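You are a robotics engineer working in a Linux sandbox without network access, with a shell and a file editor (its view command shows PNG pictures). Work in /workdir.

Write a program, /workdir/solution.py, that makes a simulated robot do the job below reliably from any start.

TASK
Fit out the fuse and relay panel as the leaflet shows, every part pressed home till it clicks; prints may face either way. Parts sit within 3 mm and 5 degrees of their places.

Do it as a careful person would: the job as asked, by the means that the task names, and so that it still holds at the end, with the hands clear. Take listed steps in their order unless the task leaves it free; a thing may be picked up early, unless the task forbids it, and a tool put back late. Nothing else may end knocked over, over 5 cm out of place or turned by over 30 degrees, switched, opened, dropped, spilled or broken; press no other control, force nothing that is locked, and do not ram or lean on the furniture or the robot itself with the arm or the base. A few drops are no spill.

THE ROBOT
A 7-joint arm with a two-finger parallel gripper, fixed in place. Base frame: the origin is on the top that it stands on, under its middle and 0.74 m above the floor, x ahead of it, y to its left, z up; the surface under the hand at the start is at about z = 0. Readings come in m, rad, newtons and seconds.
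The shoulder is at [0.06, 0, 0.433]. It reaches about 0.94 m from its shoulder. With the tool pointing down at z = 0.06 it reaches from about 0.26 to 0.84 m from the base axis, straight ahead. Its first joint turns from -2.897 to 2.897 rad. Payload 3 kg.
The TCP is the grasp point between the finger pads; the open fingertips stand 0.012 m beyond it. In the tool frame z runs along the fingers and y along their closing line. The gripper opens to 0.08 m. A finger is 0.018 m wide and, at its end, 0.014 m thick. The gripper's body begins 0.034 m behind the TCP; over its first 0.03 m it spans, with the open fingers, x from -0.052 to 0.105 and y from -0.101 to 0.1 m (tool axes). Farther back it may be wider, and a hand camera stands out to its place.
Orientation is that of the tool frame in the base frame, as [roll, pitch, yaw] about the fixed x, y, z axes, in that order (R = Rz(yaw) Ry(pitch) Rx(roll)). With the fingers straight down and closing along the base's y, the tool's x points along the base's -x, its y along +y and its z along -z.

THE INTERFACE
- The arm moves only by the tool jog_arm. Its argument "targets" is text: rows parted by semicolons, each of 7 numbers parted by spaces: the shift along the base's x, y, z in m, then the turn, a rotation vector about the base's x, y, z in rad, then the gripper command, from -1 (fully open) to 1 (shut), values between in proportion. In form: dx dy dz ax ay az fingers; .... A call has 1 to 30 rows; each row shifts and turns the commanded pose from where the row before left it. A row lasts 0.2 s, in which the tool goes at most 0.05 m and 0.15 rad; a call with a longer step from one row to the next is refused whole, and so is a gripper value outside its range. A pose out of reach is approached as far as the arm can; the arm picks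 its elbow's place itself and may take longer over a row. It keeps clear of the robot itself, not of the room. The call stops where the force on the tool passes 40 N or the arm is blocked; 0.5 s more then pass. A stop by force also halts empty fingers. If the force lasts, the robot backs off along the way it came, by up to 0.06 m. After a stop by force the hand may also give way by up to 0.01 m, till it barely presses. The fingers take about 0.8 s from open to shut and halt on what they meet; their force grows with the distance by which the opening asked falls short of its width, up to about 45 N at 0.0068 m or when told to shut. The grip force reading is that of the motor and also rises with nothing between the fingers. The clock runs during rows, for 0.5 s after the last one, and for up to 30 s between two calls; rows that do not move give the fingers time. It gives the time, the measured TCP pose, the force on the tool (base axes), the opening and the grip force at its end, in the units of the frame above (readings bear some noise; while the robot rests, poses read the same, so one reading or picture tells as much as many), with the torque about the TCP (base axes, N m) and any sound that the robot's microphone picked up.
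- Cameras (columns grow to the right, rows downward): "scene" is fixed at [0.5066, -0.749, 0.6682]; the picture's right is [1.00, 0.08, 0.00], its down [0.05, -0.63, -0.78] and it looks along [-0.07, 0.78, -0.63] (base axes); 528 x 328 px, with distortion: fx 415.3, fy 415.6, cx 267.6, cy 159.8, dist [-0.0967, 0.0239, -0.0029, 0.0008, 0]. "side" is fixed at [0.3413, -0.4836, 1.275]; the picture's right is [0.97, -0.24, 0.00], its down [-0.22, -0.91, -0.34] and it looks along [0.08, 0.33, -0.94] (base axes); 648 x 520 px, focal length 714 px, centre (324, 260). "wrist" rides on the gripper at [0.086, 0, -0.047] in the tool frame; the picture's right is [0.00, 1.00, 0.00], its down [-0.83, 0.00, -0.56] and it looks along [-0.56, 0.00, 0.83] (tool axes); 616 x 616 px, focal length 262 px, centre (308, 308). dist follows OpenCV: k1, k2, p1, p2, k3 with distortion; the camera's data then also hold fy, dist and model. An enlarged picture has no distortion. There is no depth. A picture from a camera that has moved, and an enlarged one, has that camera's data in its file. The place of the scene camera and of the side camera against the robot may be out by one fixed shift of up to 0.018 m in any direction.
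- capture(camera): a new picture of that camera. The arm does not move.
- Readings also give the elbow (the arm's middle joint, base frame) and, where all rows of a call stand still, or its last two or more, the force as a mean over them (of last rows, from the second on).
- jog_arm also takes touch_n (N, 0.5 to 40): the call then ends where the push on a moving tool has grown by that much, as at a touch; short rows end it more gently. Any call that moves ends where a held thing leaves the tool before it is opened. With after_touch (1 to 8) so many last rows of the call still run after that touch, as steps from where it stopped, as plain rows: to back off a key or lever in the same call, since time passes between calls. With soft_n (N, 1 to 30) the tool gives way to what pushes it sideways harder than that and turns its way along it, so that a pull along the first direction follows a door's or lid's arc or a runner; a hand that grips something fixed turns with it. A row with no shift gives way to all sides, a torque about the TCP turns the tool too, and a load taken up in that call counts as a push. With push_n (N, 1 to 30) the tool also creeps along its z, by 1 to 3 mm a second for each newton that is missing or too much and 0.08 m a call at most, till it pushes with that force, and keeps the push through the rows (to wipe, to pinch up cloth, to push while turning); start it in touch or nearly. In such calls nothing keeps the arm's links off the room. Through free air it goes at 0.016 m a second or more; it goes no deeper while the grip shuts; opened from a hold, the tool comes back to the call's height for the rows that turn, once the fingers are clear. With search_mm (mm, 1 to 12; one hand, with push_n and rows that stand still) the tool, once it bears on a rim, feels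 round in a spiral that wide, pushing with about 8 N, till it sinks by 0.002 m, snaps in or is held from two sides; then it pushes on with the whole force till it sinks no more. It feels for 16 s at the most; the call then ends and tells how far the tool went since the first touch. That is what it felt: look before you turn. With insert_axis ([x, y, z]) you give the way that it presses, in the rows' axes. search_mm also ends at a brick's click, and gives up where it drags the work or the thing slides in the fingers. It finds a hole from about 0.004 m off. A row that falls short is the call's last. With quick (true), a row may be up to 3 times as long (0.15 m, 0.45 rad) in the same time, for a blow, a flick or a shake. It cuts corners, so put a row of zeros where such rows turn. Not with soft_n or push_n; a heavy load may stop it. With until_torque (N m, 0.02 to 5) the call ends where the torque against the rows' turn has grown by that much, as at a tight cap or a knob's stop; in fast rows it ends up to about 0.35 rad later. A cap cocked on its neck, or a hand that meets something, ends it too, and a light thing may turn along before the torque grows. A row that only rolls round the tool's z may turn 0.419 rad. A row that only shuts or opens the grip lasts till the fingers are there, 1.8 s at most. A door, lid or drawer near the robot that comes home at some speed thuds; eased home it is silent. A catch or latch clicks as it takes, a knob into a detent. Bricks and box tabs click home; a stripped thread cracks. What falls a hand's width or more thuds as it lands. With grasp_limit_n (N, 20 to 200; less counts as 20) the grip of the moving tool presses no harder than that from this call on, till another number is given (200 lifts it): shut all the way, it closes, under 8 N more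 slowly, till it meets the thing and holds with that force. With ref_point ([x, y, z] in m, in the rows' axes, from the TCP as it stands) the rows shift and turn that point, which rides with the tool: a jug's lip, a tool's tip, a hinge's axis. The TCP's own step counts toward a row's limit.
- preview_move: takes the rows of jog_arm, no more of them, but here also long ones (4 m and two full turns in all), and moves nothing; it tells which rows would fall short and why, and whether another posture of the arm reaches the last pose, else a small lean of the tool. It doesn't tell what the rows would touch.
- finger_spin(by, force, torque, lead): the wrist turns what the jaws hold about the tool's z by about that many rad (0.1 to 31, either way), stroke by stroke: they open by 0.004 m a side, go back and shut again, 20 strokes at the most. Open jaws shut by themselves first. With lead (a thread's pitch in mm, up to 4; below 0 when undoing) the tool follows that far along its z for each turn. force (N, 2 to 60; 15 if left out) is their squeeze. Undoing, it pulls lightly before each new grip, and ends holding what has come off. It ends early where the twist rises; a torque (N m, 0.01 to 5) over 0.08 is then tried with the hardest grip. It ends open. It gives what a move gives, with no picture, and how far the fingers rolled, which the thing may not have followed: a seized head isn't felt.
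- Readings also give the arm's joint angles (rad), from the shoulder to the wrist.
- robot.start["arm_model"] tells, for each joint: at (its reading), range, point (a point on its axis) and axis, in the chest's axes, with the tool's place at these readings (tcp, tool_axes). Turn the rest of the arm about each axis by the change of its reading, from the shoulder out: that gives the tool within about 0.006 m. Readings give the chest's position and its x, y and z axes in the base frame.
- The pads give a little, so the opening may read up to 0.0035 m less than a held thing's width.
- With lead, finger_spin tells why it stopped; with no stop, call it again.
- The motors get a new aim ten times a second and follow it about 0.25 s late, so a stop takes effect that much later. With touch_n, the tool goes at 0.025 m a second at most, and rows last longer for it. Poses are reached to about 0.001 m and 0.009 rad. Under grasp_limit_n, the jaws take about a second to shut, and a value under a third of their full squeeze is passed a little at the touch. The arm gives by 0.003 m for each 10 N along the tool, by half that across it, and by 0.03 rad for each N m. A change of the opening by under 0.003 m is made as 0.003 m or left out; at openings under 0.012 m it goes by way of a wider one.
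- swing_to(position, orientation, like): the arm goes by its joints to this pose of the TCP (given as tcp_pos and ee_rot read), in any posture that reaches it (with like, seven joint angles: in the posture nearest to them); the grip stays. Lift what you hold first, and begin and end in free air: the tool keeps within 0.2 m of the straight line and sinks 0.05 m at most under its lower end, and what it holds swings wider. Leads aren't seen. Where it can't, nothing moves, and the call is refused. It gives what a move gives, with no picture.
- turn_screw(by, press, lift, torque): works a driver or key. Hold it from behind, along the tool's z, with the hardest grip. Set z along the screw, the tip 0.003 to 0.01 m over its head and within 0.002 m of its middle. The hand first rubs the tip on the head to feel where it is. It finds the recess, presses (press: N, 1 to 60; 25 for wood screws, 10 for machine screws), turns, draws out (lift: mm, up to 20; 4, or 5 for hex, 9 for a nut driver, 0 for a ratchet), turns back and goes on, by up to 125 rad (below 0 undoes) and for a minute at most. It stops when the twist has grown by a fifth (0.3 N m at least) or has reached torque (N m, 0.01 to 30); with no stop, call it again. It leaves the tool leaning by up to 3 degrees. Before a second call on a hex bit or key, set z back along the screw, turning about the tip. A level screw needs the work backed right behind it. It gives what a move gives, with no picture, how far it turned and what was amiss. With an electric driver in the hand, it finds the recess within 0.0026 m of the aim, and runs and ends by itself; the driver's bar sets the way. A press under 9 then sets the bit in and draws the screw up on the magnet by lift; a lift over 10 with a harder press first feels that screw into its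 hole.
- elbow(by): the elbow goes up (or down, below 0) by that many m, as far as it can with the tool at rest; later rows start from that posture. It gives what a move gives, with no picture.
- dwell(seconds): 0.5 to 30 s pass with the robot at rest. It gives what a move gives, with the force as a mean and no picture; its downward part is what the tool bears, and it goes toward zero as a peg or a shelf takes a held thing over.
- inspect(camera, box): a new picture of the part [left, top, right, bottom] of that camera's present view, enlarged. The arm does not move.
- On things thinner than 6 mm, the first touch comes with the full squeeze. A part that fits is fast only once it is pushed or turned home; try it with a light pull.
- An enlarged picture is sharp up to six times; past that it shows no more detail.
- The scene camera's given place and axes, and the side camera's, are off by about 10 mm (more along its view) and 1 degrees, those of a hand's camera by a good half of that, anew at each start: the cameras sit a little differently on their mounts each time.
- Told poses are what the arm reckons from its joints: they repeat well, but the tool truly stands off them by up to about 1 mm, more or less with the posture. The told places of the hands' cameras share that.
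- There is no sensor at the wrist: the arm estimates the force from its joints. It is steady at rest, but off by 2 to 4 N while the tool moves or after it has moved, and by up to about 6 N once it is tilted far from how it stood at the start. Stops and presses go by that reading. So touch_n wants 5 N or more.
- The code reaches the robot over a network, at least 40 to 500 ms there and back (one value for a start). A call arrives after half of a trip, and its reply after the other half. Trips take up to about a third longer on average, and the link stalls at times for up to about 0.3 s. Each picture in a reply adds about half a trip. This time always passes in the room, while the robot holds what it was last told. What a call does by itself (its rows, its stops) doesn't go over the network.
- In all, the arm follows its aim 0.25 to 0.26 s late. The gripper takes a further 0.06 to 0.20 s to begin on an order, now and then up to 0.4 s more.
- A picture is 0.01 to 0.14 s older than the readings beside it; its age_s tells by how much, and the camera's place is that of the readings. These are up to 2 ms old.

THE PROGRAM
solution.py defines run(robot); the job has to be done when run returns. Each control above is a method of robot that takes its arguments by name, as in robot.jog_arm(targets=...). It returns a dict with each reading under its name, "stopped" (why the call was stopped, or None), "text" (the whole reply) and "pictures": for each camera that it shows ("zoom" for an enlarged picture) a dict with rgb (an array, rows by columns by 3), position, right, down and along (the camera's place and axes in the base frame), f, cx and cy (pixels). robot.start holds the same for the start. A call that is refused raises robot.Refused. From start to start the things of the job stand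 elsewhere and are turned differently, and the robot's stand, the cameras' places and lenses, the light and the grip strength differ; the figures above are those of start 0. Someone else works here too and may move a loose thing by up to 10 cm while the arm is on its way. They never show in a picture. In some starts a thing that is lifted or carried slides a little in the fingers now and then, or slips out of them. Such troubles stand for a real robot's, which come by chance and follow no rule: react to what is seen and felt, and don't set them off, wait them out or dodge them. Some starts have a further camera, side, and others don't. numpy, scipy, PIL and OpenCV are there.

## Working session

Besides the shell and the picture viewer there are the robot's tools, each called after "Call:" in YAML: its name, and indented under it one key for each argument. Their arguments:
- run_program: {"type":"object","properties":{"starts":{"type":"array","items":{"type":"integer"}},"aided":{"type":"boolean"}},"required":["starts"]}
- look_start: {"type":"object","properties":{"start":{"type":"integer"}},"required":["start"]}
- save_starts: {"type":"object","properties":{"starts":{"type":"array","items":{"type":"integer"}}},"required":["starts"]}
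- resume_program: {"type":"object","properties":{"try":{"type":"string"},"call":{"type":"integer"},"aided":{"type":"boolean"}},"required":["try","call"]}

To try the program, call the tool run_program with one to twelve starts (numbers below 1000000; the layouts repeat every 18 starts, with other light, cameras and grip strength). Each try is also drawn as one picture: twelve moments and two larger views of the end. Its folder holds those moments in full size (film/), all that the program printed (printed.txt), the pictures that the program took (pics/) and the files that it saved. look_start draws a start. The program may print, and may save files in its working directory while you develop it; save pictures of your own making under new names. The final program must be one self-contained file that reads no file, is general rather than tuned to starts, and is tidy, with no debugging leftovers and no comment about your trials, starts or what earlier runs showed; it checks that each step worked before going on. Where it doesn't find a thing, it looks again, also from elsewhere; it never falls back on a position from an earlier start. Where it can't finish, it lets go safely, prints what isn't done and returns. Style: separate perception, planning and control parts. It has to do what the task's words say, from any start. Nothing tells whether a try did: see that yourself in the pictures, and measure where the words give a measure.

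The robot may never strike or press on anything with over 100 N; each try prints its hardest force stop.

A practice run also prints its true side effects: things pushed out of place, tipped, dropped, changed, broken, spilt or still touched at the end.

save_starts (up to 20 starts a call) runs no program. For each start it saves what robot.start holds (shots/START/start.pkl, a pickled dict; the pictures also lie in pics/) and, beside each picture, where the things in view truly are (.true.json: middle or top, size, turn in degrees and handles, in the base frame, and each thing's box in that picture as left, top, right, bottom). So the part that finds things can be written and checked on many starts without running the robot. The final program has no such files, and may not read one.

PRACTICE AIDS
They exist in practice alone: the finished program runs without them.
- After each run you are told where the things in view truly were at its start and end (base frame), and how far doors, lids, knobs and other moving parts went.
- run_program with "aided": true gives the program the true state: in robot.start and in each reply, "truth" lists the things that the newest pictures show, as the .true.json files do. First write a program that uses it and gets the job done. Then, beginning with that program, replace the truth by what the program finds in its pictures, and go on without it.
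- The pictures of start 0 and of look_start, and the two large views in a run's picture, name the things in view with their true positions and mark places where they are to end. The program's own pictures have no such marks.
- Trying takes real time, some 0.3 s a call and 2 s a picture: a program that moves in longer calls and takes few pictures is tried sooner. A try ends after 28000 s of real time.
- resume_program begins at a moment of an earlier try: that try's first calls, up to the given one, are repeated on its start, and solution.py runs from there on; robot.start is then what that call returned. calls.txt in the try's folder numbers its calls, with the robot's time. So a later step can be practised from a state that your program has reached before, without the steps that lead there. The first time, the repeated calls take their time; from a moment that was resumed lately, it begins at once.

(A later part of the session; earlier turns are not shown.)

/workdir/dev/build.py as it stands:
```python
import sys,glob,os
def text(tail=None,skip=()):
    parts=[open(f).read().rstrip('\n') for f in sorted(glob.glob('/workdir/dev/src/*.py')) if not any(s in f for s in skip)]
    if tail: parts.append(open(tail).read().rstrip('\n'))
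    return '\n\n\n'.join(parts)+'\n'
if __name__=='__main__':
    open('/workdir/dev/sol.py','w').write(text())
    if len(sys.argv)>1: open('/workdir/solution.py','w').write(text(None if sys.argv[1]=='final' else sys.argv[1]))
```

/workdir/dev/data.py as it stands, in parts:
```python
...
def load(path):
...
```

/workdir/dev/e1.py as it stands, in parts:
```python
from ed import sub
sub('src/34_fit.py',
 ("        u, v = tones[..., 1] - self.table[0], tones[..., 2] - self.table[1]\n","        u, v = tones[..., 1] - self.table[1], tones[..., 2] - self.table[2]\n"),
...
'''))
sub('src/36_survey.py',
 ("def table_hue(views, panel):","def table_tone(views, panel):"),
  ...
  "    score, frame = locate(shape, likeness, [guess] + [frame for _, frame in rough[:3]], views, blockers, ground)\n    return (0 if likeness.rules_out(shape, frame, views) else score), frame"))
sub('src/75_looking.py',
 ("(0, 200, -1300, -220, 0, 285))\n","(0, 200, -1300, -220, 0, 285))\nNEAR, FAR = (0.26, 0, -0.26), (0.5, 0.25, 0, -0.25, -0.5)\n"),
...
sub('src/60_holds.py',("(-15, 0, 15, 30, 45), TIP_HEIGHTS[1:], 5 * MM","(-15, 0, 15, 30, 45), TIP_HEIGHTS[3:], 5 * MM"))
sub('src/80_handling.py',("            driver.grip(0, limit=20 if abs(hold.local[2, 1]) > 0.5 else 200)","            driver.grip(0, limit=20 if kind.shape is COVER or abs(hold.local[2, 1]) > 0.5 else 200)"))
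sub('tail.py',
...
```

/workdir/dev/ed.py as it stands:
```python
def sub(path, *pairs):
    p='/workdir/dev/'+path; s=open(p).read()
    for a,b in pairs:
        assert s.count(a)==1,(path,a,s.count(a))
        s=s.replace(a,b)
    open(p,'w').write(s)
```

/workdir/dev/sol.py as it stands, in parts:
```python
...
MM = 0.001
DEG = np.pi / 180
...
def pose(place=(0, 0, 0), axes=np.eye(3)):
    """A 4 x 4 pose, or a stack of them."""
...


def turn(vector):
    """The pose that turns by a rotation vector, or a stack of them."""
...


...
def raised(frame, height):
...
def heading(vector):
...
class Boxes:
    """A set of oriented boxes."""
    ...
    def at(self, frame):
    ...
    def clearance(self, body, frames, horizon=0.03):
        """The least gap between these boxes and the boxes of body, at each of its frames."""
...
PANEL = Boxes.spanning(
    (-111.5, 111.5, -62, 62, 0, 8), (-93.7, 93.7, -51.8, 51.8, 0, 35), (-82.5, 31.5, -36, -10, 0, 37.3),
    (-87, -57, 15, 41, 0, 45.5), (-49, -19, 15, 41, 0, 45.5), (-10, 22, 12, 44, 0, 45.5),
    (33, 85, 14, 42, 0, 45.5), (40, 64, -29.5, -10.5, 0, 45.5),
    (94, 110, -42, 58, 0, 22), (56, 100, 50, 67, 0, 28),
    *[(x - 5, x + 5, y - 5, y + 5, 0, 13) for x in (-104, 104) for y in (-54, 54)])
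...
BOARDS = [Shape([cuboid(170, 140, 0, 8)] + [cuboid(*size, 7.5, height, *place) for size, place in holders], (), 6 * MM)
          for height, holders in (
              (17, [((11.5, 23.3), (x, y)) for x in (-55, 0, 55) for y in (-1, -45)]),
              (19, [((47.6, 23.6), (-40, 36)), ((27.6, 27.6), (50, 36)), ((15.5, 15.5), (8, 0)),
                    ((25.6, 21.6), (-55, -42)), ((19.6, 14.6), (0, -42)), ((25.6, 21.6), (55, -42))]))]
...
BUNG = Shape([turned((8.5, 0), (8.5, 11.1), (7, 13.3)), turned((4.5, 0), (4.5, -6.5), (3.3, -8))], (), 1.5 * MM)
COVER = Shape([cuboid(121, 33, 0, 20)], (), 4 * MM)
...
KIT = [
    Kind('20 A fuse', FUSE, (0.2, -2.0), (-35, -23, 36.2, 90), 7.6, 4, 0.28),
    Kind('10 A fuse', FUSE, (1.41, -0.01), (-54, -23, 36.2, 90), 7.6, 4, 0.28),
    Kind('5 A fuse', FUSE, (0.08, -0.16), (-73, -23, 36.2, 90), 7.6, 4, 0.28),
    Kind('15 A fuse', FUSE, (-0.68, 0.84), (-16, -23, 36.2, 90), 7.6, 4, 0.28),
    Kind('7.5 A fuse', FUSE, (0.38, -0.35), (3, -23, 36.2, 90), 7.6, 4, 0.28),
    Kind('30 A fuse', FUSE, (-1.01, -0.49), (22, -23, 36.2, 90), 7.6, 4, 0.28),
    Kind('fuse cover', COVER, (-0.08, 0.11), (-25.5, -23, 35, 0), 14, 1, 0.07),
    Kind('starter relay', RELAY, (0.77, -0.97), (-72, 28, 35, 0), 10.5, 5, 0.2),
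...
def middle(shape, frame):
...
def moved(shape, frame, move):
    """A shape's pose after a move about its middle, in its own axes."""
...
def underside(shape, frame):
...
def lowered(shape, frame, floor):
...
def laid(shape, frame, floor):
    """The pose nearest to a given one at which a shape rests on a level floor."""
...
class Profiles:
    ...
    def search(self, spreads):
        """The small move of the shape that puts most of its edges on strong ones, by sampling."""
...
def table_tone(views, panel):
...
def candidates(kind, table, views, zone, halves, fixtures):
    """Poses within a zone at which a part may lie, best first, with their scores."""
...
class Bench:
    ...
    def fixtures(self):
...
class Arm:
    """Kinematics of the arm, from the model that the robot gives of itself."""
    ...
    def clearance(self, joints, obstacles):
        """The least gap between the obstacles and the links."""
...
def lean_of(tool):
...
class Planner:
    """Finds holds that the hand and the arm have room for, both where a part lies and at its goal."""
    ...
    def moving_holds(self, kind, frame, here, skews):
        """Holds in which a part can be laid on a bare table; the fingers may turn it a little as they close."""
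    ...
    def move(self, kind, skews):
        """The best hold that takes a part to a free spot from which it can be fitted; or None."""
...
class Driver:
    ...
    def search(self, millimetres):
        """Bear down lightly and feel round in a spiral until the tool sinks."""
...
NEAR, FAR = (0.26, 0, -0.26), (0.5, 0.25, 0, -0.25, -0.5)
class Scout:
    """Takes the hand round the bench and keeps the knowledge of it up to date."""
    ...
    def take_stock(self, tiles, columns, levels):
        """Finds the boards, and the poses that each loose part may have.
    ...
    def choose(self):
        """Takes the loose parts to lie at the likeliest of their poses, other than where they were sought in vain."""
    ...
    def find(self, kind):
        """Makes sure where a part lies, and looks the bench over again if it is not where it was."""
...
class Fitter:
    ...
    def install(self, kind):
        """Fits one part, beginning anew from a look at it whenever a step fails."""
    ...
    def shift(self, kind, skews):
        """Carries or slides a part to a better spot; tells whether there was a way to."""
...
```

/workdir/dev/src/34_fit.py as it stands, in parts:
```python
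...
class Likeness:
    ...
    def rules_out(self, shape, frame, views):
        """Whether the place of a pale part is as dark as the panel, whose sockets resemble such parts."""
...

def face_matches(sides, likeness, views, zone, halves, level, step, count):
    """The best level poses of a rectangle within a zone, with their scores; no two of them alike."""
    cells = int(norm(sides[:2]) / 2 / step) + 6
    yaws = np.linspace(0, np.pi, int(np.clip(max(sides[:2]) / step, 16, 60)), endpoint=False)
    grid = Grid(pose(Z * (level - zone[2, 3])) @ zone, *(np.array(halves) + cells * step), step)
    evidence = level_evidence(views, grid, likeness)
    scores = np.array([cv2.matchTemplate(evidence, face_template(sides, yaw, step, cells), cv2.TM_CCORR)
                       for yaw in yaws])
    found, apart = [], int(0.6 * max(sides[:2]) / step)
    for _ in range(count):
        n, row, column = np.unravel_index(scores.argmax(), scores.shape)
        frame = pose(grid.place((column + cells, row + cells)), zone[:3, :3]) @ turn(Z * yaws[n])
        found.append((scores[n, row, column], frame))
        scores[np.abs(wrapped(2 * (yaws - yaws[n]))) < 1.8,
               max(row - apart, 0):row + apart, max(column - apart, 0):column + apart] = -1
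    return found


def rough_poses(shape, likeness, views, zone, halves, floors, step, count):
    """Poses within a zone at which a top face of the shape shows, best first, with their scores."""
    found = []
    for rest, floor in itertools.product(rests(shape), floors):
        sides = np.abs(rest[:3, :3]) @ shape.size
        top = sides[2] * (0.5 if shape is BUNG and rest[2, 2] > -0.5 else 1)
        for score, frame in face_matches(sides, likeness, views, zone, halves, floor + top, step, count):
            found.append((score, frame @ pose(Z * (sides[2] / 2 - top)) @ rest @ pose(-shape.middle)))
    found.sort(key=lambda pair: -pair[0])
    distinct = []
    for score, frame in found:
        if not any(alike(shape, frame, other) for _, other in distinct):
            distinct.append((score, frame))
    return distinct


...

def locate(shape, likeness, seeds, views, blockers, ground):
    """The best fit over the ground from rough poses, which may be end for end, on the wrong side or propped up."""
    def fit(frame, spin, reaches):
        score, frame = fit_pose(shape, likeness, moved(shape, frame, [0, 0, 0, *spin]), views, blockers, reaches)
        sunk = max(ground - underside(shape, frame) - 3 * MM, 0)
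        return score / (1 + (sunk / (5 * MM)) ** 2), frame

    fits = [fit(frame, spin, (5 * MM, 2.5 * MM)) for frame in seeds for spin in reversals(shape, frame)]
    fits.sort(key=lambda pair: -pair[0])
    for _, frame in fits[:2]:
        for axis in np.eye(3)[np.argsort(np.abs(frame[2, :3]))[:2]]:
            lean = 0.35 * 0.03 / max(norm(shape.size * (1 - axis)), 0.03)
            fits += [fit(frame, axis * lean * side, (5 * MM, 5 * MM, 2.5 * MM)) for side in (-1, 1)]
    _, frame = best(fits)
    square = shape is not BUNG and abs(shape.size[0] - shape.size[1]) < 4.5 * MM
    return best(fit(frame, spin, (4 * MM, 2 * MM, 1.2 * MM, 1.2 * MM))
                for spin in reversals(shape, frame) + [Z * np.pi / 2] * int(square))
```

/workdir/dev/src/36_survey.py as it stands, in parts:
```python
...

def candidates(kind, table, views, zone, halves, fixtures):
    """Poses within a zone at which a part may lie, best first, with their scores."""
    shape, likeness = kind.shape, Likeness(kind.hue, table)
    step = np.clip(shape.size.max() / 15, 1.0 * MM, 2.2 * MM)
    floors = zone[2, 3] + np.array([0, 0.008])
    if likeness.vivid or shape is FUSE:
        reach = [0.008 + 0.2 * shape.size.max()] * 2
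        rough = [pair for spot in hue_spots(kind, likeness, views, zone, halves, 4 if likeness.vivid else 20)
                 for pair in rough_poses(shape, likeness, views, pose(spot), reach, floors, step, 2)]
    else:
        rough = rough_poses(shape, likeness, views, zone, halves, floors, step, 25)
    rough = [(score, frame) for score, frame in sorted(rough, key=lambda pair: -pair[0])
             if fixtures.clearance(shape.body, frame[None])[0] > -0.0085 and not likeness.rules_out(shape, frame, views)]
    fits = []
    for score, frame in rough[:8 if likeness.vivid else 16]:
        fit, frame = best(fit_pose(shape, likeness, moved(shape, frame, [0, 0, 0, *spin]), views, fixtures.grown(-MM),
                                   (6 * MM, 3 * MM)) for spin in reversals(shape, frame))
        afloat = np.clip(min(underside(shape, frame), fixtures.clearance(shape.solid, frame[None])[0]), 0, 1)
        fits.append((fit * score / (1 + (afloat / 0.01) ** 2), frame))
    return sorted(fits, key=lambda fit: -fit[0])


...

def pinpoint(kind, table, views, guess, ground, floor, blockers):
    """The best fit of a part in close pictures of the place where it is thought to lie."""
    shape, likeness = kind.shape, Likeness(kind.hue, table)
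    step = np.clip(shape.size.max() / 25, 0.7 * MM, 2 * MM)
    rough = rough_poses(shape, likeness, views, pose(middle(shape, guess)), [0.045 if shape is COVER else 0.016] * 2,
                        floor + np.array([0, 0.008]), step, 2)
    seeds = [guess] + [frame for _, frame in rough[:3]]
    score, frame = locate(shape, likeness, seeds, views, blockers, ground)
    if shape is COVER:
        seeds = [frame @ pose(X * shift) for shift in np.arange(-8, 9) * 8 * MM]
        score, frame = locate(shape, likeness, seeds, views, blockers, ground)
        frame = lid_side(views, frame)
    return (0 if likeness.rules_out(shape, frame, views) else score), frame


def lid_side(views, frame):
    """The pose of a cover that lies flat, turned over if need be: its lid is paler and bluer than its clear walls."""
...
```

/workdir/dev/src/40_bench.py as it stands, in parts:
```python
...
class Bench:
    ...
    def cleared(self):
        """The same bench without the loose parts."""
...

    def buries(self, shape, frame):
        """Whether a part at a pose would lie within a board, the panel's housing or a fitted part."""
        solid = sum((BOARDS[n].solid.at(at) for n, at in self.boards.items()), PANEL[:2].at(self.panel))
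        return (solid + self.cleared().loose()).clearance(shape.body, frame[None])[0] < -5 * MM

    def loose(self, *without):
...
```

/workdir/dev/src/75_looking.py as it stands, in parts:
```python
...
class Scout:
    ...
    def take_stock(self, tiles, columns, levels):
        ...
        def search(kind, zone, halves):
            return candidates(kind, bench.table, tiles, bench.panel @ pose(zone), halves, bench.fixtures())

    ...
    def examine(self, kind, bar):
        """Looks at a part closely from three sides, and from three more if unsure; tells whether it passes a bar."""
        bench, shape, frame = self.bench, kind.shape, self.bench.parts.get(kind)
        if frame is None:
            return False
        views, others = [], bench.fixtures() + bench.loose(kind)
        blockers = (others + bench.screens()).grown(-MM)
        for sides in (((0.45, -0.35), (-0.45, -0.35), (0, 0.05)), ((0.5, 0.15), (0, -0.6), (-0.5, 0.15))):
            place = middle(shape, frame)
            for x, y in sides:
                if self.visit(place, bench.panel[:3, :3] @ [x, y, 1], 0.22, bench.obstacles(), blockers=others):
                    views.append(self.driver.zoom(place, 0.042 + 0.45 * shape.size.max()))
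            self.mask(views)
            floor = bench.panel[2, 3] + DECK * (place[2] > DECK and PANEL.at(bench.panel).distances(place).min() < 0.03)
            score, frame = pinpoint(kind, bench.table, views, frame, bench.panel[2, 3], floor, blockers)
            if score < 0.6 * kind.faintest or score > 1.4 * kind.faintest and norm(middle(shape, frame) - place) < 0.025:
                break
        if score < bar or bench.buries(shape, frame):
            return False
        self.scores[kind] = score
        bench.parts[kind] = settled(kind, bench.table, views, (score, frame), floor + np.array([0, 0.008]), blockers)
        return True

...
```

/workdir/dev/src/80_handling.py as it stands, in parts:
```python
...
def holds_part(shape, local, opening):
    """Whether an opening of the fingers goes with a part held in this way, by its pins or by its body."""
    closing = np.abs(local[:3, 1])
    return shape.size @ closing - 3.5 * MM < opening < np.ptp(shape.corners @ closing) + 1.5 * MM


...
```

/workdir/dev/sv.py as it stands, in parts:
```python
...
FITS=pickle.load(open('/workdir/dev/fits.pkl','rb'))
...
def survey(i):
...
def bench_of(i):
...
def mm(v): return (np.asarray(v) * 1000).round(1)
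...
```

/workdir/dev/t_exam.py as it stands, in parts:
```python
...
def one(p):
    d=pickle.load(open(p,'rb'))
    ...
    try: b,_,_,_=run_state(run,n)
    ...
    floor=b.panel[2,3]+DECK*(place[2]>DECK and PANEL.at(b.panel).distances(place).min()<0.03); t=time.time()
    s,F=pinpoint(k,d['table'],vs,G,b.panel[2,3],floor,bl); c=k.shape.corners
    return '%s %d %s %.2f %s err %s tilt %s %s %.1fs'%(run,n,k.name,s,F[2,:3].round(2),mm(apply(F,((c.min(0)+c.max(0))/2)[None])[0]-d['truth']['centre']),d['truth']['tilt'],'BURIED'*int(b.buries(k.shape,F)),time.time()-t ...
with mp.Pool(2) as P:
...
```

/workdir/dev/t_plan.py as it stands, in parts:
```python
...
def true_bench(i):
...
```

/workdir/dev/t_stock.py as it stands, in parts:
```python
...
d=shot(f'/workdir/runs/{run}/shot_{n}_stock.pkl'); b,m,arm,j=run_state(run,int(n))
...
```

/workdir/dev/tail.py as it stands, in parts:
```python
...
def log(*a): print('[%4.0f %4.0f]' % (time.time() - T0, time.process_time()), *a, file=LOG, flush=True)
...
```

```bash
cd /workdir/dev; python3 - <<'E'
from ed import sub
sub('src/34_fit.py',
('''def locate(shape, likeness, seeds, views, blockers, ground):
    """The best fit over the ground from rough poses, which may be end for end, on the wrong side or propped up."""
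''','''def locate(shape, likeness, seeds, views, blockers, credence):
    """The best credible fit from rough poses, which may be end for end, on the wrong side or propped up."""
'''),
('''        sunk = max(ground - underside(shape, frame) - 3 * MM, 0)
        return score / (1 + (sunk / (5 * MM)) ** 2), frame
''','''        return 0 if likeness.rules_out(shape, frame, views) else score * credence(shape, frame), frame
'''),
('''            found.append((score, frame @ pose(Z * (sides[2] / 2 - top)) @ rest @ pose(-shape.middle)))
''','''            frame = frame @ pose(Z * (sides[2] / 2 - top)) @ rest @ pose(-shape.middle)
            found.append((score * commonness(shape, frame), frame))
'''),
('''def face_matches(''','''def commonness(shape, frame):
    """The cover seldom lies on its narrow side."""
    return 0.7 if shape is COVER and abs(frame[2, 2]) < 0.7 else 1


def face_matches('''))
sub('src/36_survey.py',
("def pinpoint(kind, table, views, guess, ground, floor, blockers):","def pinpoint(kind, table, views, guess, floor, blockers, credence):"),
('''    score, frame = locate(shape, likeness, seeds, views, blockers, ground)
    if shape is COVER:
        seeds = [frame @ pose(X * shift) for shift in np.arange(-8, 9) * 8 * MM]
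        score, frame = locate(shape, likeness, seeds, views, blockers, ground)
        frame = lid_side(views, frame)
    return (0 if likeness.rules_out(shape, frame, views) else score), frame
''','''    if shape is not COVER:
        return locate(shape, likeness, seeds, views, blockers, credence)
    seeds += [guess @ pose(X * shift) for shift in np.arange(-60, 61, 8) * MM]
    score, frame = locate(shape, likeness, seeds, views, blockers, credence)
    return score, lid_side(views, frame)
'''),
("[0.045 if shape is COVER else 0.016] * 2","[0.04 if shape is COVER else 0.016] * 2"),
("    seeds = [guess] + [frame for _, frame in rough[:3]]\n","    seeds = [guess] + [frame for _, frame in rough if credence(shape, frame) > 0.2][:3]\n"))
sub('src/40_bench.py',
('''    def buries(self, shape, frame):
        """Whether a part at a pose would lie within a board, the panel's housing or a fitted part."""
        solid = sum((BOARDS[n].solid.at(at) for n, at in self.boards.items()), PANEL[:2].at(self.panel))
        return (solid + self.cleared().loose()).clearance(shape.body, frame[None])[0] < -5 * MM
''','''    def credence(self, shape, frame):
        """How far a part's pose can be believed: it does not sink into the top, a board, the housing or fitted parts."""
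        solid = sum((BOARDS[n].solid.at(at) for n, at in self.boards.items()), PANEL[:2].at(self.panel))
        solid += Boxes() if shape is COVER else self.cleared().loose()
        gap = min(underside(shape, frame) - self.panel[2, 3], solid.clearance(shape.body, frame[None])[0])
        return commonness(shape, frame) / (1 + (max(-gap - 3 * MM, 0) / (4 * MM)) ** 2)
'''))
sub('src/75_looking.py',("views, frame, bench.panel[2, 3], floor, blockers)","views, frame, floor, blockers, bench.credence)"),("if score < bar or bench.buries(shape, frame):","if score < bar:"))
sub('t_exam.py',("G,b.panel[2,3],floor,bl)","G,floor,bl,b.credence)"),("'BURIED'*int(b.buries(k.shape,F))","'cred %.2f'%b.credence(k.shape,F)"))
E
python3 build.py; OMP_NUM_THREADS=1 python3 t_exam.py '02[678]*' 'fuse cover' 2>&1 | cut -c1-120 | sed 's/fuse cover//; s/  */ /g' | tail -50
```

```text
026_start1 367 0.14 [ 0.01 -0.02 1. ] err [-0.4 -0.4 1.4] tilt 0 cred 1.00 1.0s
026_start2 77 0.19 [ 0.03 -0.15 0.99] err [ 0.6 -0.9 -0.5] tilt 10 cred 1.00 1.0s
026_start2 408 0.16 [-0.01 0.02 1. ] err [-0.4 -0.2 0.4] tilt 0 cred 1.00 1.1s
026_start3 541 0.17 [-0. -0.01 1. ] err [-0.3 0.9 -0.7] tilt 0 cred 1.00 1.1s
026_start4 398 0.17 [-0.07 -0.06 1. ] err [-0.1 0.9 -0.6] tilt 6 cred 1.00 1.1s
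026_start4 419 0.24 [-0. -0. 1.] err [ 0.5 1. -0.9] tilt 0 cred 1.00 1.1s
026_start4 450 0.28 [-0. 0.02 1. ] err [ 0.7 0.1 -0.2] tilt 0 cred 1.00 1.1s
026_start6 423 0.15 [0.02 0.16 0.99] err [ 0.9 0.5 -0.7] tilt 10 cred 1.00 1.1s
026_start6 438 0.19 [ 0.01 -0. 1. ] err [ 0.3 1.1 -0.6] tilt 0 cred 1.00 1.0s
026_start6 463 0.13 [0. 0.03 1. ] err [-0. 0.5 -0.9] tilt 0 cred 1.00 1.1s
026_start6 483 0.16 [-0. 0.01 1. ] err [-0.2 0.3 -0.9] tilt 0 cred 1.00 1.1s
026_start7 363 0.18 [-0. 0.02 1. ] err [-0.4 0.7 -0.9] tilt 0 cred 1.00 1.1s
026_start7 379 0.16 [-0. 0.01 1. ] err [-0.3 0.4 -0.3] tilt 0 cred 1.00 1.0s
026_start7 411 0.35 [-0.02 -0.09 1. ] err [-0. 0.7 0.1] tilt 6 cred 1.00 1.1s
027_start54 355 0.18 [0. 0. 1.] err [ 0.1 0.1 -0.1] tilt 0 cred 1.00 1.0s
027_start59 386 0.19 [-0.01 0.06 1. ] err [ 0.8 0.2 -2.3] tilt 0 cred 1.00 1.1s
027_start62 396 0.18 [0.01 0.01 1. ] err [ 0.3 0.2 -1.1] tilt 0 cred 1.00 1.1s
027_start63 358 0.20 [-0.08 -0.02 1. ] err [-0.4 -0.7 -0.9] tilt 5 cred 1.00 1.1s
027_start64 413 0.16 [-0. -0.05 1. ] err [ 0.1 0.3 -0.5] tilt 0 cred 1.00 1.0s
027_start65 424 0.16 [-0.06 0.13 0.99] err [ 0.3 -0.6 -0.9] tilt 8 cred 1.00 1.1s
028_start66 396 0.17 [-0.07 -0.05 1. ] err [ 0.5 -0.6 -0.4] tilt 5 cred 1.00 1.1s
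028_start67 488 0.19 [ 0. -0.02 1. ] err [-1.8 0.6 -0.8] tilt 0 cred 1.00 1.0s
028_start68 1059 0.08 [ 0.04 1. -0.01] err [179.8 350. 12.8] tilt 180 cred 0.57 1.0s
028_start68 1075 0.09 [0.03 1. 0.04] err [180.8 349.2 13.7] tilt 180 cred 0.66 1.1s
028_start68 1095 0.09 [0.05 1. 0.05] err [180.7 349. 14.7] tilt 180 cred 0.64 1.0s
028_start68 1117 0.08 [0.05 1. 0.05] err [180.7 349.1 14.2] tilt 180 cred 0.61 1.1s
028_start68 1163 0.00 [ 0.03 -0.24 -0.97] err [231.4 -4.9 36.8] tilt 180 cred 0.95 1.0s
028_start68 1171 0.14 [-0.05 0.29 0.95] err [230.8 144.9 49.7] tilt 180 cred 1.00 1.1s
028_start68 1179 0.00 [-0.02 0.11 -0.99] err [163.9 56. 33.5] tilt 180 cred 0.86 1.1s
028_start68 1258 0.14 [-0.02 -0.07 -1. ] err [171.5 353.8 6.8] tilt 180 cred 0.99 1.1s
028_start68 1271 0.11 [0. 1. 0.04] err [181.9 347.2 16.6] tilt 180 cred 0.70 1.1s
028_start68 828 0.18 [-0.01 0. 1. ] err [-0.7 0.3 0.8] tilt 0 cred 1.00 1.1s
028_start68 847 0.13 [-0. 0.01 -1. ] err [-0.6 0.7 0. ] tilt 180 cred 1.00 1.1s
028_start68 893 0.11 [ 0. -0.06 -1. ] err [-0.7 0.2 0.9] tilt 180 cred 1.00 1.1s
028_start68 912 0.12 [-0. -0.07 -1. ] err [-0.4 1.3 -0.7] tilt 180 cred 1.00 1.1s
028_start68 946 0.12 [-0. 0.05 -1. ] err [-0.6 0.1 0.8] tilt 180 cred 1.00 1.1s
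028_start68 962 0.12 [ 0.01 0.01 -1. ] err [-0.8 0.4 0.9] tilt 180 cred 1.00 1.1s
028_start68 983 0.14 [ 0. 0.01 -1. ] err [-0.5 0.4 0.3] tilt 180 cred 1.00 1.1s
028_start69 408 0.22 [-0. -0.01 1. ] err [-0.7 0.4 0.6] tilt 0 cred 1.00 1.1s
028_start70 486 0.15 [-0.07 0. 1. ] err [ 1.1 4.8 -1.4] tilt 4 cred 1.00 1.0s
028_start70 519 0.31 [0.04 0. 1. ] err [-1.1 0.5 0.2] tilt 2 cred 1.00 1.1s
028_start70 550 0.33 [0.03 0. 1. ] err [-0.7 -0.1 0.7] tilt 2 cred 1.00 1.1s
028_start70 583 0.26 [0.03 0. 1. ] err [-0.5 -0.4 -0.1] tilt 2 cred 1.00 1.1s
028_start70 600 0.24 [0.03 0.02 1. ] err [-0.8 0.3 -0.4] tilt 2 cred 1.00 1.0s
028_start70 634 0.36 [ 0.07 -0. 1. ] err [-1.3 0.5 0.6] tilt 4 cred 1.00 1.1s
```

```bash
cd /workdir/dev; cat t_assign.py t_stock.py; (time OMP_NUM_THREADS=1 python3 t_exam.py '028_start6*' '' > /tmp/ex.txt 2>&1); python3 - <<'E'
import re,numpy as np
for l in open('/tmp/ex.txt'):
    m=re.search(r' ([\d.]+) \[(.*?)\] err \[(.*?)\].*cred ([\d.]+)',l)
    if not m: print(l.rstrip()); continue
    e=np.linalg.norm(np.array(m[3].split(),float))
    if 'cover' not in l and (e>3 or float(m[4])<0.9): print(re.sub(' +',' ',l.rstrip()))
E
```

```text
from sv import *
import multiprocessing as mp
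cv2.setNumThreads(1)
def one(i):
    d=survey(i); b=bench_of(i); tiles=d['tiles']; t=time.time()
    mask(tiles,b.screens().grown(0.003)+PANEL.at(b.panel).grown(-0.002))
    opt={k:candidates(k,b.table,tiles,b.panel,ZONE,b.fixtures()) for k in KIT}
    A=assign(opt); s=''
    weak=[k for k in KIT if k not in A or A[k][0]<0.3]
    if weak:
        mask(tiles,b.screens().grown(0.003))
        for k in weak:
            for z in (0,DECK): opt[k]=sorted(opt[k]+candidates(k,b.table,tiles,b.panel@pose(Z*z),(0.125,0.075),b.fixtures()),key=lambda f:-f[0])
        A=assign(opt)
    for k in KIT:
        if k not in A: s+=' %s none*'%k.name[:4]; continue
        e=norm(middle(k.shape,A[k][1])-middle(k.shape,FITS[i,k.name]['G']))/MM
        s+=' %.2f%s'%(A[k][0],'w' if k in weak else ' ')+('*%s %.0f*'%(k.name,e) if e>6 else '')
    return '%2d %.0fs'%(i,time.time()-t)+s,{k.name:A[k] for k in A}
if __name__=='__main__':
    R={}
    with mp.Pool(2) as p:
        for i,(s,a) in zip(range(18),p.imap(one,range(18))): print(s,flush=True); R[i]=a
    pickle.dump(R,open('/workdir/dev/assigned.pkl','wb'))
from sv import *
run,n=sys.argv[1],sys.argv[2]
d=shot(f'/workdir/runs/{run}/shot_{n}_stock.pkl'); b,m,arm,j=run_state(run,int(n))
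vs=[unpack(p,m) for p in d['views']]
b.table=table_tone(vs,b.panel)
s=Scout.__new__(Scout); s.bench=b; s.blanks={k:[] for k in KIT}
t=time.process_time(); o=s.take_stock(vs,NEAR if len(sys.argv)<4 else FAR,(0,DECK)); f=s.choose(o); print('cpu',time.process_time()-t)
for k,fits in o.items(): print(k.name, k in f and round(f[k][0],2), [(round(sc,2),mm(middle(k.shape,inv(b.panel)@F)).round().astype(int).tolist()) for sc,F in fits[:4]])
028_start66 458 starter relay 0.02 [-0.33 0.94 -0.02] err [ 53.4 -51.8 8.5] tilt 90 cred 1.00 0.7s
028_start67 234 15 A fuse 0.05 [-0.35 -0.33 -0.88] err [72.9 39.6 15.5] tilt 87 cred 1.00 0.6s
028_start67 804 diode block 0.06 [ 0.02 -0.64 -0.77] err [ 8.2 -33.7 16.6] tilt 90 cred 1.00 0.6s
028_start67 867 diode block 0.26 [ 0.31 0.95 -0. ] err [-4.3 0.6 5.4] tilt 90 cred 1.00 0.6s
028_start68 91 20 A fuse 0.03 [ 0.36 0.1 -0.93] err [ 87.8 -50.4 8.2] tilt 180 cred 1.00 0.6s
028_start68 1547 lamp relay 0.14 [-0.01 -0.23 -0.97] err [ 140.9 -237.3 17.4] tilt 90 cred 1.00 0.6s
028_start68 1563 lamp relay 0.04 [-0.95 0.3 0.02] err [ 147.2 -235.4 2.4] tilt 90 cred 0.17 0.7s
028_start68 1581 lamp relay 0.24 [-0.07 0.09 -0.99] err [ 127.5 -239.2 28.3] tilt 90 cred 1.00 0.6s
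028_start68 1598 lamp relay 0.04 [0.07 1. 0. ] err [ 120. -234.6 -0.3] tilt 90 cred 0.19 0.6s
028_start68 1613 lamp relay 0.04 [-0.02 1. -0.01] err [ 119.8 -226.2 0.5] tilt 90 cred 0.18 0.6s
028_start68 1629 lamp relay 0.04 [-0.02 0.01 -1. ] err [ 123.5 -225.7 7.6] tilt 90 cred 0.19 0.6s
028_start68 1801 flasher unit 0.19 [-0.03 1. 0.02] err [33.7 53.1 -2.7] tilt 90 cred 0.98 0.8s
028_start68 1819 flasher unit 0.21 [-0.05 1. 0.07] err [32.7 53.3 -2. ] tilt 90 cred 0.98 0.8s
028_start68 1840 flasher unit 0.26 [ 0.04 1. -0.08] err [ 3.4 51.8 16.1] tilt 90 cred 1.00 0.8s
028_start68 1854 flasher unit 0.16 [-0.01 1. 0.04] err [ 1.3 51.9 17. ] tilt 90 cred 1.00 0.8s
028_start68 1877 flasher unit 0.19 [0.06 1. 0.08] err [ 0.7 52. 14.7] tilt 90 cred 1.00 0.8s
028_start68 1891 flasher unit 0.16 [-0.01 1. 0.04] err [ 0.4 51.7 16.9] tilt 90 cred 1.00 0.7s
028_start68 1914 flasher unit 0.18 [0.1 0.03 0.99] err [ 2.4 53.8 7.3] tilt 90 cred 1.00 0.8s
028_start68 1942 flasher unit 0.34 [ 0.02 1. -0.08] err [181.9 100.3 37.3] tilt 90 cred 1.00 0.7s
028_start68 1964 flasher unit 0.11 [-0.04 0.99 0.11] err [38.4 53. -3.8] tilt 90 cred 0.67 0.8s
028_start68 2008 flasher unit 0.14 [-1. -0. 0.01] err [-5.4 59.2 3.1] tilt 90 cred 1.00 0.8s
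028_start68 261 5 A fuse 0.13 [ 0. -0.21 -0.98] err [ 44.9 -50.7 -3.8] tilt 87 cred 0.95 0.6s
028_start68 404 15 A fuse 0.03 [-0.01 0.05 -1. ] err [-158.4 -70.2 -20.4] tilt 84 cred 1.00 0.6s
028_start68 644 30 A fuse 0.03 [-0.34 0.14 -0.93] err [-164. -30.2 -18.4] tilt 87 cred 1.00 0.6s
028_start68 691 30 A fuse 0.29 [0.21 0.88 0.43] err [ 160.2 -191.3 -27.5] tilt 87 cred 1.00 0.6s
028_start68 711 30 A fuse 0.08 [-0.57 0.77 0.29] err [ 139.9 -216.3 -26.8] tilt 87 cred 1.00 0.6s
028_start69 579 flasher unit 0.09 [-0.97 0.25 -0.03] err [16.6 64.6 1.7] tilt 90 cred 1.00 0.8s
real	1m10.026s
user	2m14.842s
sys	0m3.331s
```

```bash
cd /workdir/dev; python3 - <<'E'
import re,glob,collections,numpy as np
S=collections.defaultdict(list)
for p in sorted(glob.glob('/workdir/runs/02[3-9]*/log.txt')):
    for l in open(p):
        m=re.search(r'#(\d+) +took ([\d.]+) of ([\d.]+)',l)
        if m: S[round(float(m[3]))].append(round(float(m[2])-float(m[3]),1))
for k in sorted(S): v=sorted(S[k]); print(k,len(v),v[:4],np.median(v),v[-4:])
E
python3 - <<'E'
from ed import sub
sub('t_assign.py',("candidates(k,b.table,tiles,b.panel,ZONE,b.fixtures())","candidates(k,b.table,tiles,b.panel@pose(-Y*0.055),(0.45,0.375),b.fixtures())"))
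E
time OMP_NUM_THREADS=1 python3 t_assign.py
```

```text
13 7 [-0.9, -0.8, -0.8, -0.8] -0.8 [-0.8, -0.8, -0.8, -0.4]
17 33 [-3.1, -3.0, -3.0, -3.0] -2.6 [-2.3, -2.3, -1.0, -0.9]
18 24 [-1.3, -1.2, -1.2, -1.1] -0.9 [-0.7, -0.6, -0.6, -0.5]
19 232 [-1.7, -1.6, -1.6, -1.3] -0.9 [-0.6, -0.6, -0.6, -0.6]
20 7 [-1.1, -1.0, -0.6, -0.5] -0.5 [-0.5, -0.5, -0.5, -0.4]
21 10 [-3.5, -3.1, -3.0, -2.9] -2.8499999999999996 [-2.7, -2.7, -2.1, -2.0]
22 5 [-4.0, -4.0, -3.9, -0.4] -3.9 [-4.0, -3.9, -0.4, -0.4]
23 1 [-3.0] -3.0 [-3.0]
24 63 [-6.4, -1.4, -1.4, -1.3] -0.8 [-0.4, -0.3, -0.3, -0.2]
26 35 [-2.6, -2.6, -2.6, -2.5] -0.5 [-0.4, -0.4, -0.3, -0.3]
33 27 [-0.9, -0.8, -0.7, -0.7] -0.5 [-0.3, -0.3, -0.2, -0.2]
35 2 [-0.6, -0.4] -0.5 [-0.6, -0.4]
37 5 [-1.4, -0.7, -0.6, -0.3] -0.6 [-0.7, -0.6, -0.3, -0.1]
43 2 [-0.5, -0.3] -0.4 [-0.5, -0.3]
46 29 [-0.9, -0.7, -0.5, -0.5] -0.4 [-0.2, -0.2, -0.2, 0.1]
51 1 [-0.3] -0.3 [-0.3]
64 1 [-31.6] -31.6 [-31.6]
 0 26s 1.02  0.81  0.54  0.46w 0.70  1.27  0.18w 0.52  0.56  0.53  0.72  0.75  0.56 
 1 22s 0.75  1.05  0.81  0.58  0.80  0.74  0.33  0.63  0.41  0.37  0.71  0.65  0.59 
 2 26s 0.42w 0.87  0.61  0.72  0.58  0.50  0.18w 0.62  0.37  0.45  0.34  0.56  0.51 
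 3 25s 0.53  0.33  0.60  0.62  0.96  0.50  0.22w 0.51  0.34  0.34w*flasher unit 381* 0.46  0.83  0.57 
 4 26s 0.66  1.23  0.68  0.63  0.91  0.70  0.20w 0.71  0.43  0.28w 0.61  0.77  0.66 
 5 25s 1.00  0.84  0.50  0.66  0.27w 0.72  0.23w 0.52  0.47  0.39  0.61  0.84 *diode block 17* 0.50 
 6 25s 1.10  1.23  0.79  0.56  0.62  0.70  0.26w 0.65  0.44  0.31  0.80  0.95 *diode block 15* 0.59 
 7 25s 0.92  1.05  0.75  0.37  0.72  0.90  0.20w 0.50  0.34  0.35  0.47  0.51  0.38 
 8 26s 0.49  0.55  0.51  0.35  0.52  0.46  0.29w 0.69  0.35w*lamp relay 192* 0.23w*flasher unit 323* 0.39  0.53  0.27w
 9 24s 1.10  1.06  0.85  0.64  1.07  0.33  0.26w 0.64  0.50  0.31  0.75  0.64  0.70 
10 24s 0.97  1.11  0.40  0.55  0.56  0.39w 0.31  0.40  0.54  0.38  0.44  0.73  0.64 
11 26s 0.91  0.93  0.85  0.88  0.71  1.05  0.21w 0.46  0.41  0.40  0.47  0.64  0.49 
12 22s 0.91  0.97  0.48  0.52  1.04  0.73  0.32  0.64  0.44  0.37  0.58  1.02  0.67 
13 21s 0.62  1.05  0.54  0.56  0.75  0.78  0.32  0.54  0.40  0.40  0.65  0.59  0.53 
14 21s 0.98  1.25  1.14  0.56  1.00  1.05  0.31  0.78  0.40  0.39  0.99  1.02  0.84 
15 25s 0.55  1.37  0.76  1.05  0.96  0.83  0.20w 0.46  0.50  0.35  0.61  0.63  0.54 
16 21s 0.55  0.58  0.38  0.66  0.49  1.10  0.31  0.67  0.46  0.39  0.58  0.55  0.61 
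17 24s 0.82  0.65  0.87  0.33  0.37  0.57  0.23w 0.54  0.34  0.35  0.67  0.58  0.58 
real	3m44.315s
user	7m15.275s
sys	0m1.631s
```

```bash
cd /workdir/dev; python3 - <<'E'
from ed import sub
sub('src/80_handling.py',("    return shape.size @ closing - 3.5 * MM < opening < np.ptp(shape.corners @ closing) + 1.5 * MM",
"    give = 3.8 * MM if shape is BUNG else 2.3 * MM\n    return shape.size @ closing - give < opening < np.ptp(shape.corners @ closing) + 0.9 * MM"))
sub('t_assign.py',("tiles=d['tiles']; t=time.time()","tiles=d['tiles']; t=time.time(); b.table=table_tone(d['wide'],b.panel)"),("zip(range(18),p.imap(one,range(18)))","zip(L,p.imap(one,L))"),("    R={}\n","    R={}; L=list(map(int,sys.argv[1:])) or range(18)\n"),("    pickle.dump(R,open('/workdir/dev/assigned.pkl','wb'))",""))
E
python3 build.py; OMP_NUM_THREADS=1 python3 t_assign.py 3 8 5 6; grep -h -B8 -E "took .* of (22|21|23|64|24)\." ../runs/02[3-9]*/log.txt | grep -E "take |took" | paste - - | awk '{print}' | grep -E "of (22|21|23|64)\.|took 17" | cut -c1-200 | sed 's/\[ *[0-9]* *[0-9]*\]//g; s/  */ /g' | head -20
```

```text
 3 26s 0.53  0.33  0.61  0.62  0.96  0.51  0.22w 0.51  0.33  0.32w*flasher unit 381* 0.45  0.83  0.59 
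 8 27s 0.48  0.55  0.51  0.35  0.52  0.45  0.26w 0.70  0.38w*lamp relay 193* 0.24w*flasher unit 323* 0.39  0.52  0.27w
 5 27s 1.00  0.84  0.52  0.66  0.27w 0.69  0.23w 0.52  0.48  0.39  0.60  0.86 *diode block 17* 0.50 
 6 25s 1.10  1.23  0.81  0.56  0.62  0.68  0.25w 0.64  0.43  0.30  0.80  0.95 *diode block 15* 0.59 
 #70 take 20 A fuse move cost 6.2 lean 52->52 closing [1. 0. 0.] [ 0. 13.7 7.1]	 #77 took 17.6 of 21.1
 #138 take 15 A fuse move cost 4.6 lean 30->30 closing [1. 0. 0.] [ 0. 13.3 7.1]	 #148 took 18.2 of 21.1
 #653 took 17.2 of 23.6	 #137 take 10 A fuse move cost 4.3 lean 10->23 closing [1. 0. 0.] [ 0. 12.4 9.1]
 #155 take 10 A fuse move cost 4.7 lean 10->24 closing [-1. -0. -0.] [ 0. 13.4 7.4]	 #163 took 18.2 of 21.2
 #436 take 7.5 A fuse move cost 2.8 lean 0->0 closing [1. 0. 0.] [ 0. 10.5 4.4]	 #443 took 18.2 of 21.1
 #1009 take test port bung move cost 3.3 lean 0->0 closing [-0. -0. -1.] [-4. 4.3 2.7]	 #1018 took 19.2 of 21.3
 #398 take fuse cover move cost 3.0 lean 42->47 closing [-0. -1. -0.] [-5.7 0. 18.6]	 #406 took 32.8 of 64.4
 #263 take 15 A fuse move cost 3.6 lean 15->15 closing [-1. -0. -0.] [ 0. 12.3 7.9]	 #270 took 18.3 of 21.1
 #174 take 5 A fuse move cost 4.4 lean 15->15 closing [1. 0. 0.] [ 0. 12.3 9.5]	 #182 took 18.4 of 21.1
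 #258 take 7.5 A fuse move cost 3.3 lean 0->0 closing [1. 0. 0.] [ 0. 10.1 14.4]	 #266 took 18.4 of 21.1
 #598 take ignition unit move cost 0.7 lean 0->0 closing [0. 1. 0.] [ 8. 0. 21.]	 #605 took 21.6 of 22.0
 #619 take ignition unit FIT cost 0.8 lean 52->38 closing [ 0. 1. -0.] [ 7.7 0. 27. ]	 #626 took 21.6 of 22.0
 #706 take test port bung move cost 5.1 lean 30->30 closing [0. 0. 1.] [-1. 7.2 2.7]	 #713 took 20.2 of 23.2
 #744 take test port bung move cost 3.3 lean 0->0 closing [-0. -0. -1.] [1. 4.3 2.7]	 #752 took 19.3 of 21.3
 #167 took 18.4 of 22.4	 #281 take 15 A fuse move cost 4.8 lean 0->2 closing [0. 0. 1.] [-2.1 11. 3. ]
 #288 took 18.4 of 22.4	 #442 take starter relay move cost 0.8 lean 0->0 closing [1. 0. 0.] [ 0. 2.8 19.5]
 #199 took 18.0 of 21.1	 #1387 take lamp relay move cost 1.0 lean 16->7 closing [-1. -0. -0.] [ 0. 6.5 14.8]
 #375 take 7.5 A fuse move cost 4.8 lean 0->2 closing [0. 0. 1.] [ 3. 11. 3.]	 #384 took 18.5 of 22.4
```

```bash
cd /workdir/dev; cat > t_assign.py <<'E'
from sv import *
import multiprocessing as mp
cv2.setNumThreads(1)
def one(i):
    d=survey(i); b=bench_of(i); tiles=d['tiles']; t=time.time(); b.table=table_tone(d['wide'],b.panel)
    sc=Scout.__new__(Scout); sc.bench=b; sc.blanks={k:[] for k in KIT}; sc.take_stock(tiles,NEAR,(0,)); A=sc.choose(); s=''
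    for k in KIT:
        if k not in A: s+=' %s none*'%k.name[:4]; continue
        e=norm(middle(k.shape,A[k][1])-middle(k.shape,FITS[i,k.name]['G']))/MM
        s+=' %.2f'%(A[k][0])+('*%s %.0f %s*'%(k.name,e,[(round(a,2),mm(middle(k.shape,inv(b.panel)@F)).round().tolist()) for a,F in sc.options[k][:3]]) if e>6 else '')
    return '%2d %.0fs'%(i,time.time()-t)+s
if __name__=='__main__':
    with mp.Pool(2) as p:
        for s in p.imap(one,list(map(int,sys.argv[1:])) or range(18)): print(s,flush=True)
E
OMP_NUM_THREADS=1 python3 t_assign.py 3 8 5 6
```

```text
 3 25s 0.53 0.33 0.61 0.62 0.96 0.51 0.22 0.51 0.33 0.25 0.45 0.83 0.59
 8 25s 0.48 0.55 0.51 0.35 0.52 0.45 0.26 0.70 0.21*lamp relay 464 [(np.float64(0.21), [-310.0, 22.0, 3.0]), (np.float64(0.21), [138.0, -103.0, 13.0]), (np.float64(0.2), [-308.0, 23.0, 3.0])]* 0.15 0.39 0.52 0.27
 5 26s 1.00 0.84 0.52 0.66 0.27 0.69 0.23 0.52 0.48 0.39 0.60 0.86*diode block 17 [(np.float64(0.86), [326.0, 143.0, 22.0]), (np.float64(0.79), [329.0, 146.0, 5.0]), (np.float64(0.4), [328.0, 146.0, 18.0])]* 0.50
 6 25s 1.10 1.23 0.81 0.56 0.62 0.68 0.25 0.64 0.43 0.30 0.80 0.95*diode block 15 [(np.float64(0.95), [257.0, -204.0, 21.0]), (np.float64(0.86), [257.0, -206.0, 6.0]), (np.float64(0.55), [257.0, -206.0, 8.0])]* 0.59
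```

```bash
cd /workdir/dev; python3 - <<'E'
from ed import sub
sub('src/36_survey.py',("def candidates(kind, table, views, zone, halves, fixtures):","def candidates(kind, table, views, zone, halves, fixtures, credence):"),
("fits.append((fit * score / (1 + (afloat / 0.01) ** 2), frame))","fits.append((fit * score * credence(shape, raised(frame, 2 * MM)) / (1 + (afloat / 0.01) ** 2), frame))"))
sub('src/75_looking.py',("bench.panel @ pose(zone), halves, bench.fixtures())","bench.panel @ pose(zone), halves, bench.fixtures(), bench.credence)"))
E
python3 build.py;  OMP_NUM_THREADS=1 python3 t_assign.py | sed 's/np.float64//g'
```

```text
 0 27s 1.02 0.81 0.55 0.46 0.70 1.27 0.19 0.52 0.54 0.53 0.72 0.75 0.56
 1 26s 0.73 1.04 0.81 0.70 0.81 0.72 0.39 0.63 0.39 0.35 0.71 0.65 0.59
 2 27s 0.42 0.87 0.61 0.72 0.59 0.50 0.18 0.63 0.39 0.46 0.34 0.56 0.51
 3 24s 0.53 0.33 0.61 0.62 0.96 0.51 0.22 0.51 0.33 0.25 0.45 0.83 0.59
 4 26s 0.66 1.23 0.68 0.63 0.91 0.70 0.18 0.71 0.43 0.28 0.61 0.77 0.66
 5 28s 1.00 0.84 0.52 0.66 0.27 0.69 0.23 0.52 0.48 0.39 0.60 0.86*diode block 17 [((0.86), [326.0, 143.0, 22.0]), ((0.79), [329.0, 146.0, 5.0]), ((0.4), [328.0, 146.0, 18.0])]* 0.50
 6 26s 1.10 1.23 0.81 0.56 0.62 0.68 0.25 0.64 0.43 0.30 0.80 0.95*diode block 15 [((0.95), [257.0, -204.0, 21.0]), ((0.86), [257.0, -206.0, 6.0]), ((0.55), [257.0, -206.0, 8.0])]* 0.59
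 7 25s 0.92 1.04 0.76 0.36 0.72 0.89 0.20 0.50 0.36 0.34 0.47 0.51 0.38
 8 25s 0.48 0.55 0.51 0.35 0.52 0.45 0.26 0.61 0.21 0.14*flasher unit 9 [((0.14), [286.0, -20.0, 9.0]), ((0.13), [283.0, -17.0, 19.0]), ((0.12), [283.0, -17.0, 20.0])]* 0.39 0.52 0.27
 9 27s 1.10 1.06 0.85 0.64 1.07 0.34*30 A fuse 8 [((0.34), [-46.0, 71.0, 16.0]), ((0.33), [48.0, 73.0, 12.0]), ((0.25), [48.0, 80.0, 11.0])]* 0.21 0.66 0.50 0.25*flasher unit 7 [((0.25), [271.0, 69.0, 10.0]), ((0.23), [270.0, 69.0, 11.0]), ((0.13), [265.0, 66.0, 12.0])]* 0.75 0.63 0.70
10 25s 0.98 1.11 0.40 0.55 0.56 0.39 0.31 0.40 0.57 0.37 0.45 0.70 0.64
11 26s 0.91 0.93 0.86 0.88 0.72 1.03 0.20 0.47 0.40 0.39 0.47 0.64 0.49
12 25s 0.91 0.96 0.49 0.52 1.05 0.73 0.32 0.62 0.45 0.38 0.58 1.07 0.67
13 24s 0.62 1.06 0.54 0.56 0.75 0.78 0.32 0.52 0.40 0.42 0.64 0.60 0.53
14 25s 0.99 1.25 1.15 0.57 1.01 1.03 0.31 0.79 0.41 0.38 0.98 1.03 0.84
15 27s 0.55 1.36 0.76 1.06 0.97 0.83 0.20 0.44 0.50 0.34 0.62 0.60 0.53
16 26s 0.55 0.58 0.41 0.66 0.49 1.12 0.26 0.68 0.46 0.38 0.58 0.58 0.61
17 27s 0.82 0.65 0.88 0.33 0.39 0.55 0.22 0.54 0.34 0.34 0.67 0.60 0.58
```

```bash
cd /workdir/dev; cat tail.py > exp_cover.py; cat >> exp_cover.py <<'E'
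def fit_out(fitter):
    global lies_well
    fitter.scout.survey()
    kind = KIT[6]; bench = fitter.bench
    side = int(round(bench.panel[0, 3] * 100)) in (55, 50)
    fitter.scout.find(kind)
    real = lies_well
    if side:
        lies_well = lambda shape, frame: abs(frame[2, 1]) > 0.9
        Planner.fitting_holds, fh = (lambda s, k, f, h: s.moving_holds(k, f, h, (0,))), Planner.fitting_holds
    else:
        bench.parts[kind] = moved(COVER, bench.parts[kind], [0, 0, 0, np.pi, 0, 0])
    for _ in range(2):
        log('spoil', side, fitter.shift(kind, (0, 15)))
        if lies_well(COVER, bench.parts[kind]): break
    if side: Planner.fitting_holds = fh
    lies_well = real
    bench.parts[kind] = laid(COVER, pose(middle(COVER, bench.parts[kind])) @ turn(Z * heading(bench.parts[kind][:, 0])) @ pose(-COVER.middle), 0)
    fitter.install(kind)
E
python3 build.py exp_cover.py; OMP_NUM_THREADS=1 python3 - <<'E'
from t_plan import *
for i in (0,1,2,5,8,10):
    start=pickle.load(open(glob.glob(f'/workdir/runs/01[56]_start{i}/survey.pkl')[0],'rb'))['start']; arm=Arm(start); q=np.array(start['joint angles'])
    b=true_bench(i); k=KIT[6]; F0=b.parts[k]
    for name,spin in (('over',np.pi),('side',np.pi/2)):
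        b.parts[k]=lowered(COVER,moved(COVER,F0,[0,0,0,spin,0,0]),underside(COVER,F0)); t=time.time()
        for step in range(3):
            h=Planner(arm,b,q).move(k,(0,15))
            if h is None: print(i,name,'NONE'); break
            print(i,name,'cost %.1f lean %.0f->%.0f'%(h.cost,lean_of(h.tool)/DEG,lean_of(h.leave.tool)/DEG),mm(h.local[:3,3]),h.local[:3,1].round(),'goal up',h.goal[2,:3].round(2),'rest',h.rest[2,:3].round(2),'%.1fs'%(time.time()-t))
            b.parts[k]=h.rest
            if lies_well(COVER,h.rest): break
E
```

```text
0 over cost 3.4 lean 52->59 [-12.5   0.    1. ] [0. 1. 0.] goal up [-0.93  0.    0.36] rest [-0.  0.  1.] 0.6s
0 side NONE
1 over cost 6.8 lean 0->0 [2.5 0.  3.5] [0. 1. 0.] goal up [ 0.  0. -1.] rest [ 0.  0. -1.] 0.6s
1 over cost 3.4 lean 52->59 [-12.5   0.    1. ] [0. 1. 0.] goal up [-0.93  0.    0.36] rest [-0.  0.  1.] 1.0s
1 side NONE
2 over cost 7.8 lean 10->2 [34.8  0.   2.9] [0. 1. 0.] goal up [ 0. -0. -1.] rest [ 0. -0. -1.] 1.1s
2 over cost 3.4 lean 52->59 [-12.5   0.    1. ] [0. 1. 0.] goal up [-0.93 -0.    0.36] rest [-0. -0.  1.] 1.6s
2 side NONE
5 over cost 3.4 lean 52->59 [-12.5   0.    1. ] [0. 1. 0.] goal up [-0.93  0.    0.36] rest [-0.  0.  1.] 0.4s
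5 side NONE
8 over cost 3.4 lean 52->59 [12.5  0.   1. ] [-0. -1. -0.] goal up [0.93 0.   0.36] rest [0. 0. 1.] 0.4s
8 side NONE
10 over cost 3.6 lean 52->59 [20.  0.  1.] [-0. -1. -0.] goal up [0.93 0.   0.36] rest [0. 0. 1.] 0.4s
10 side NONE
```

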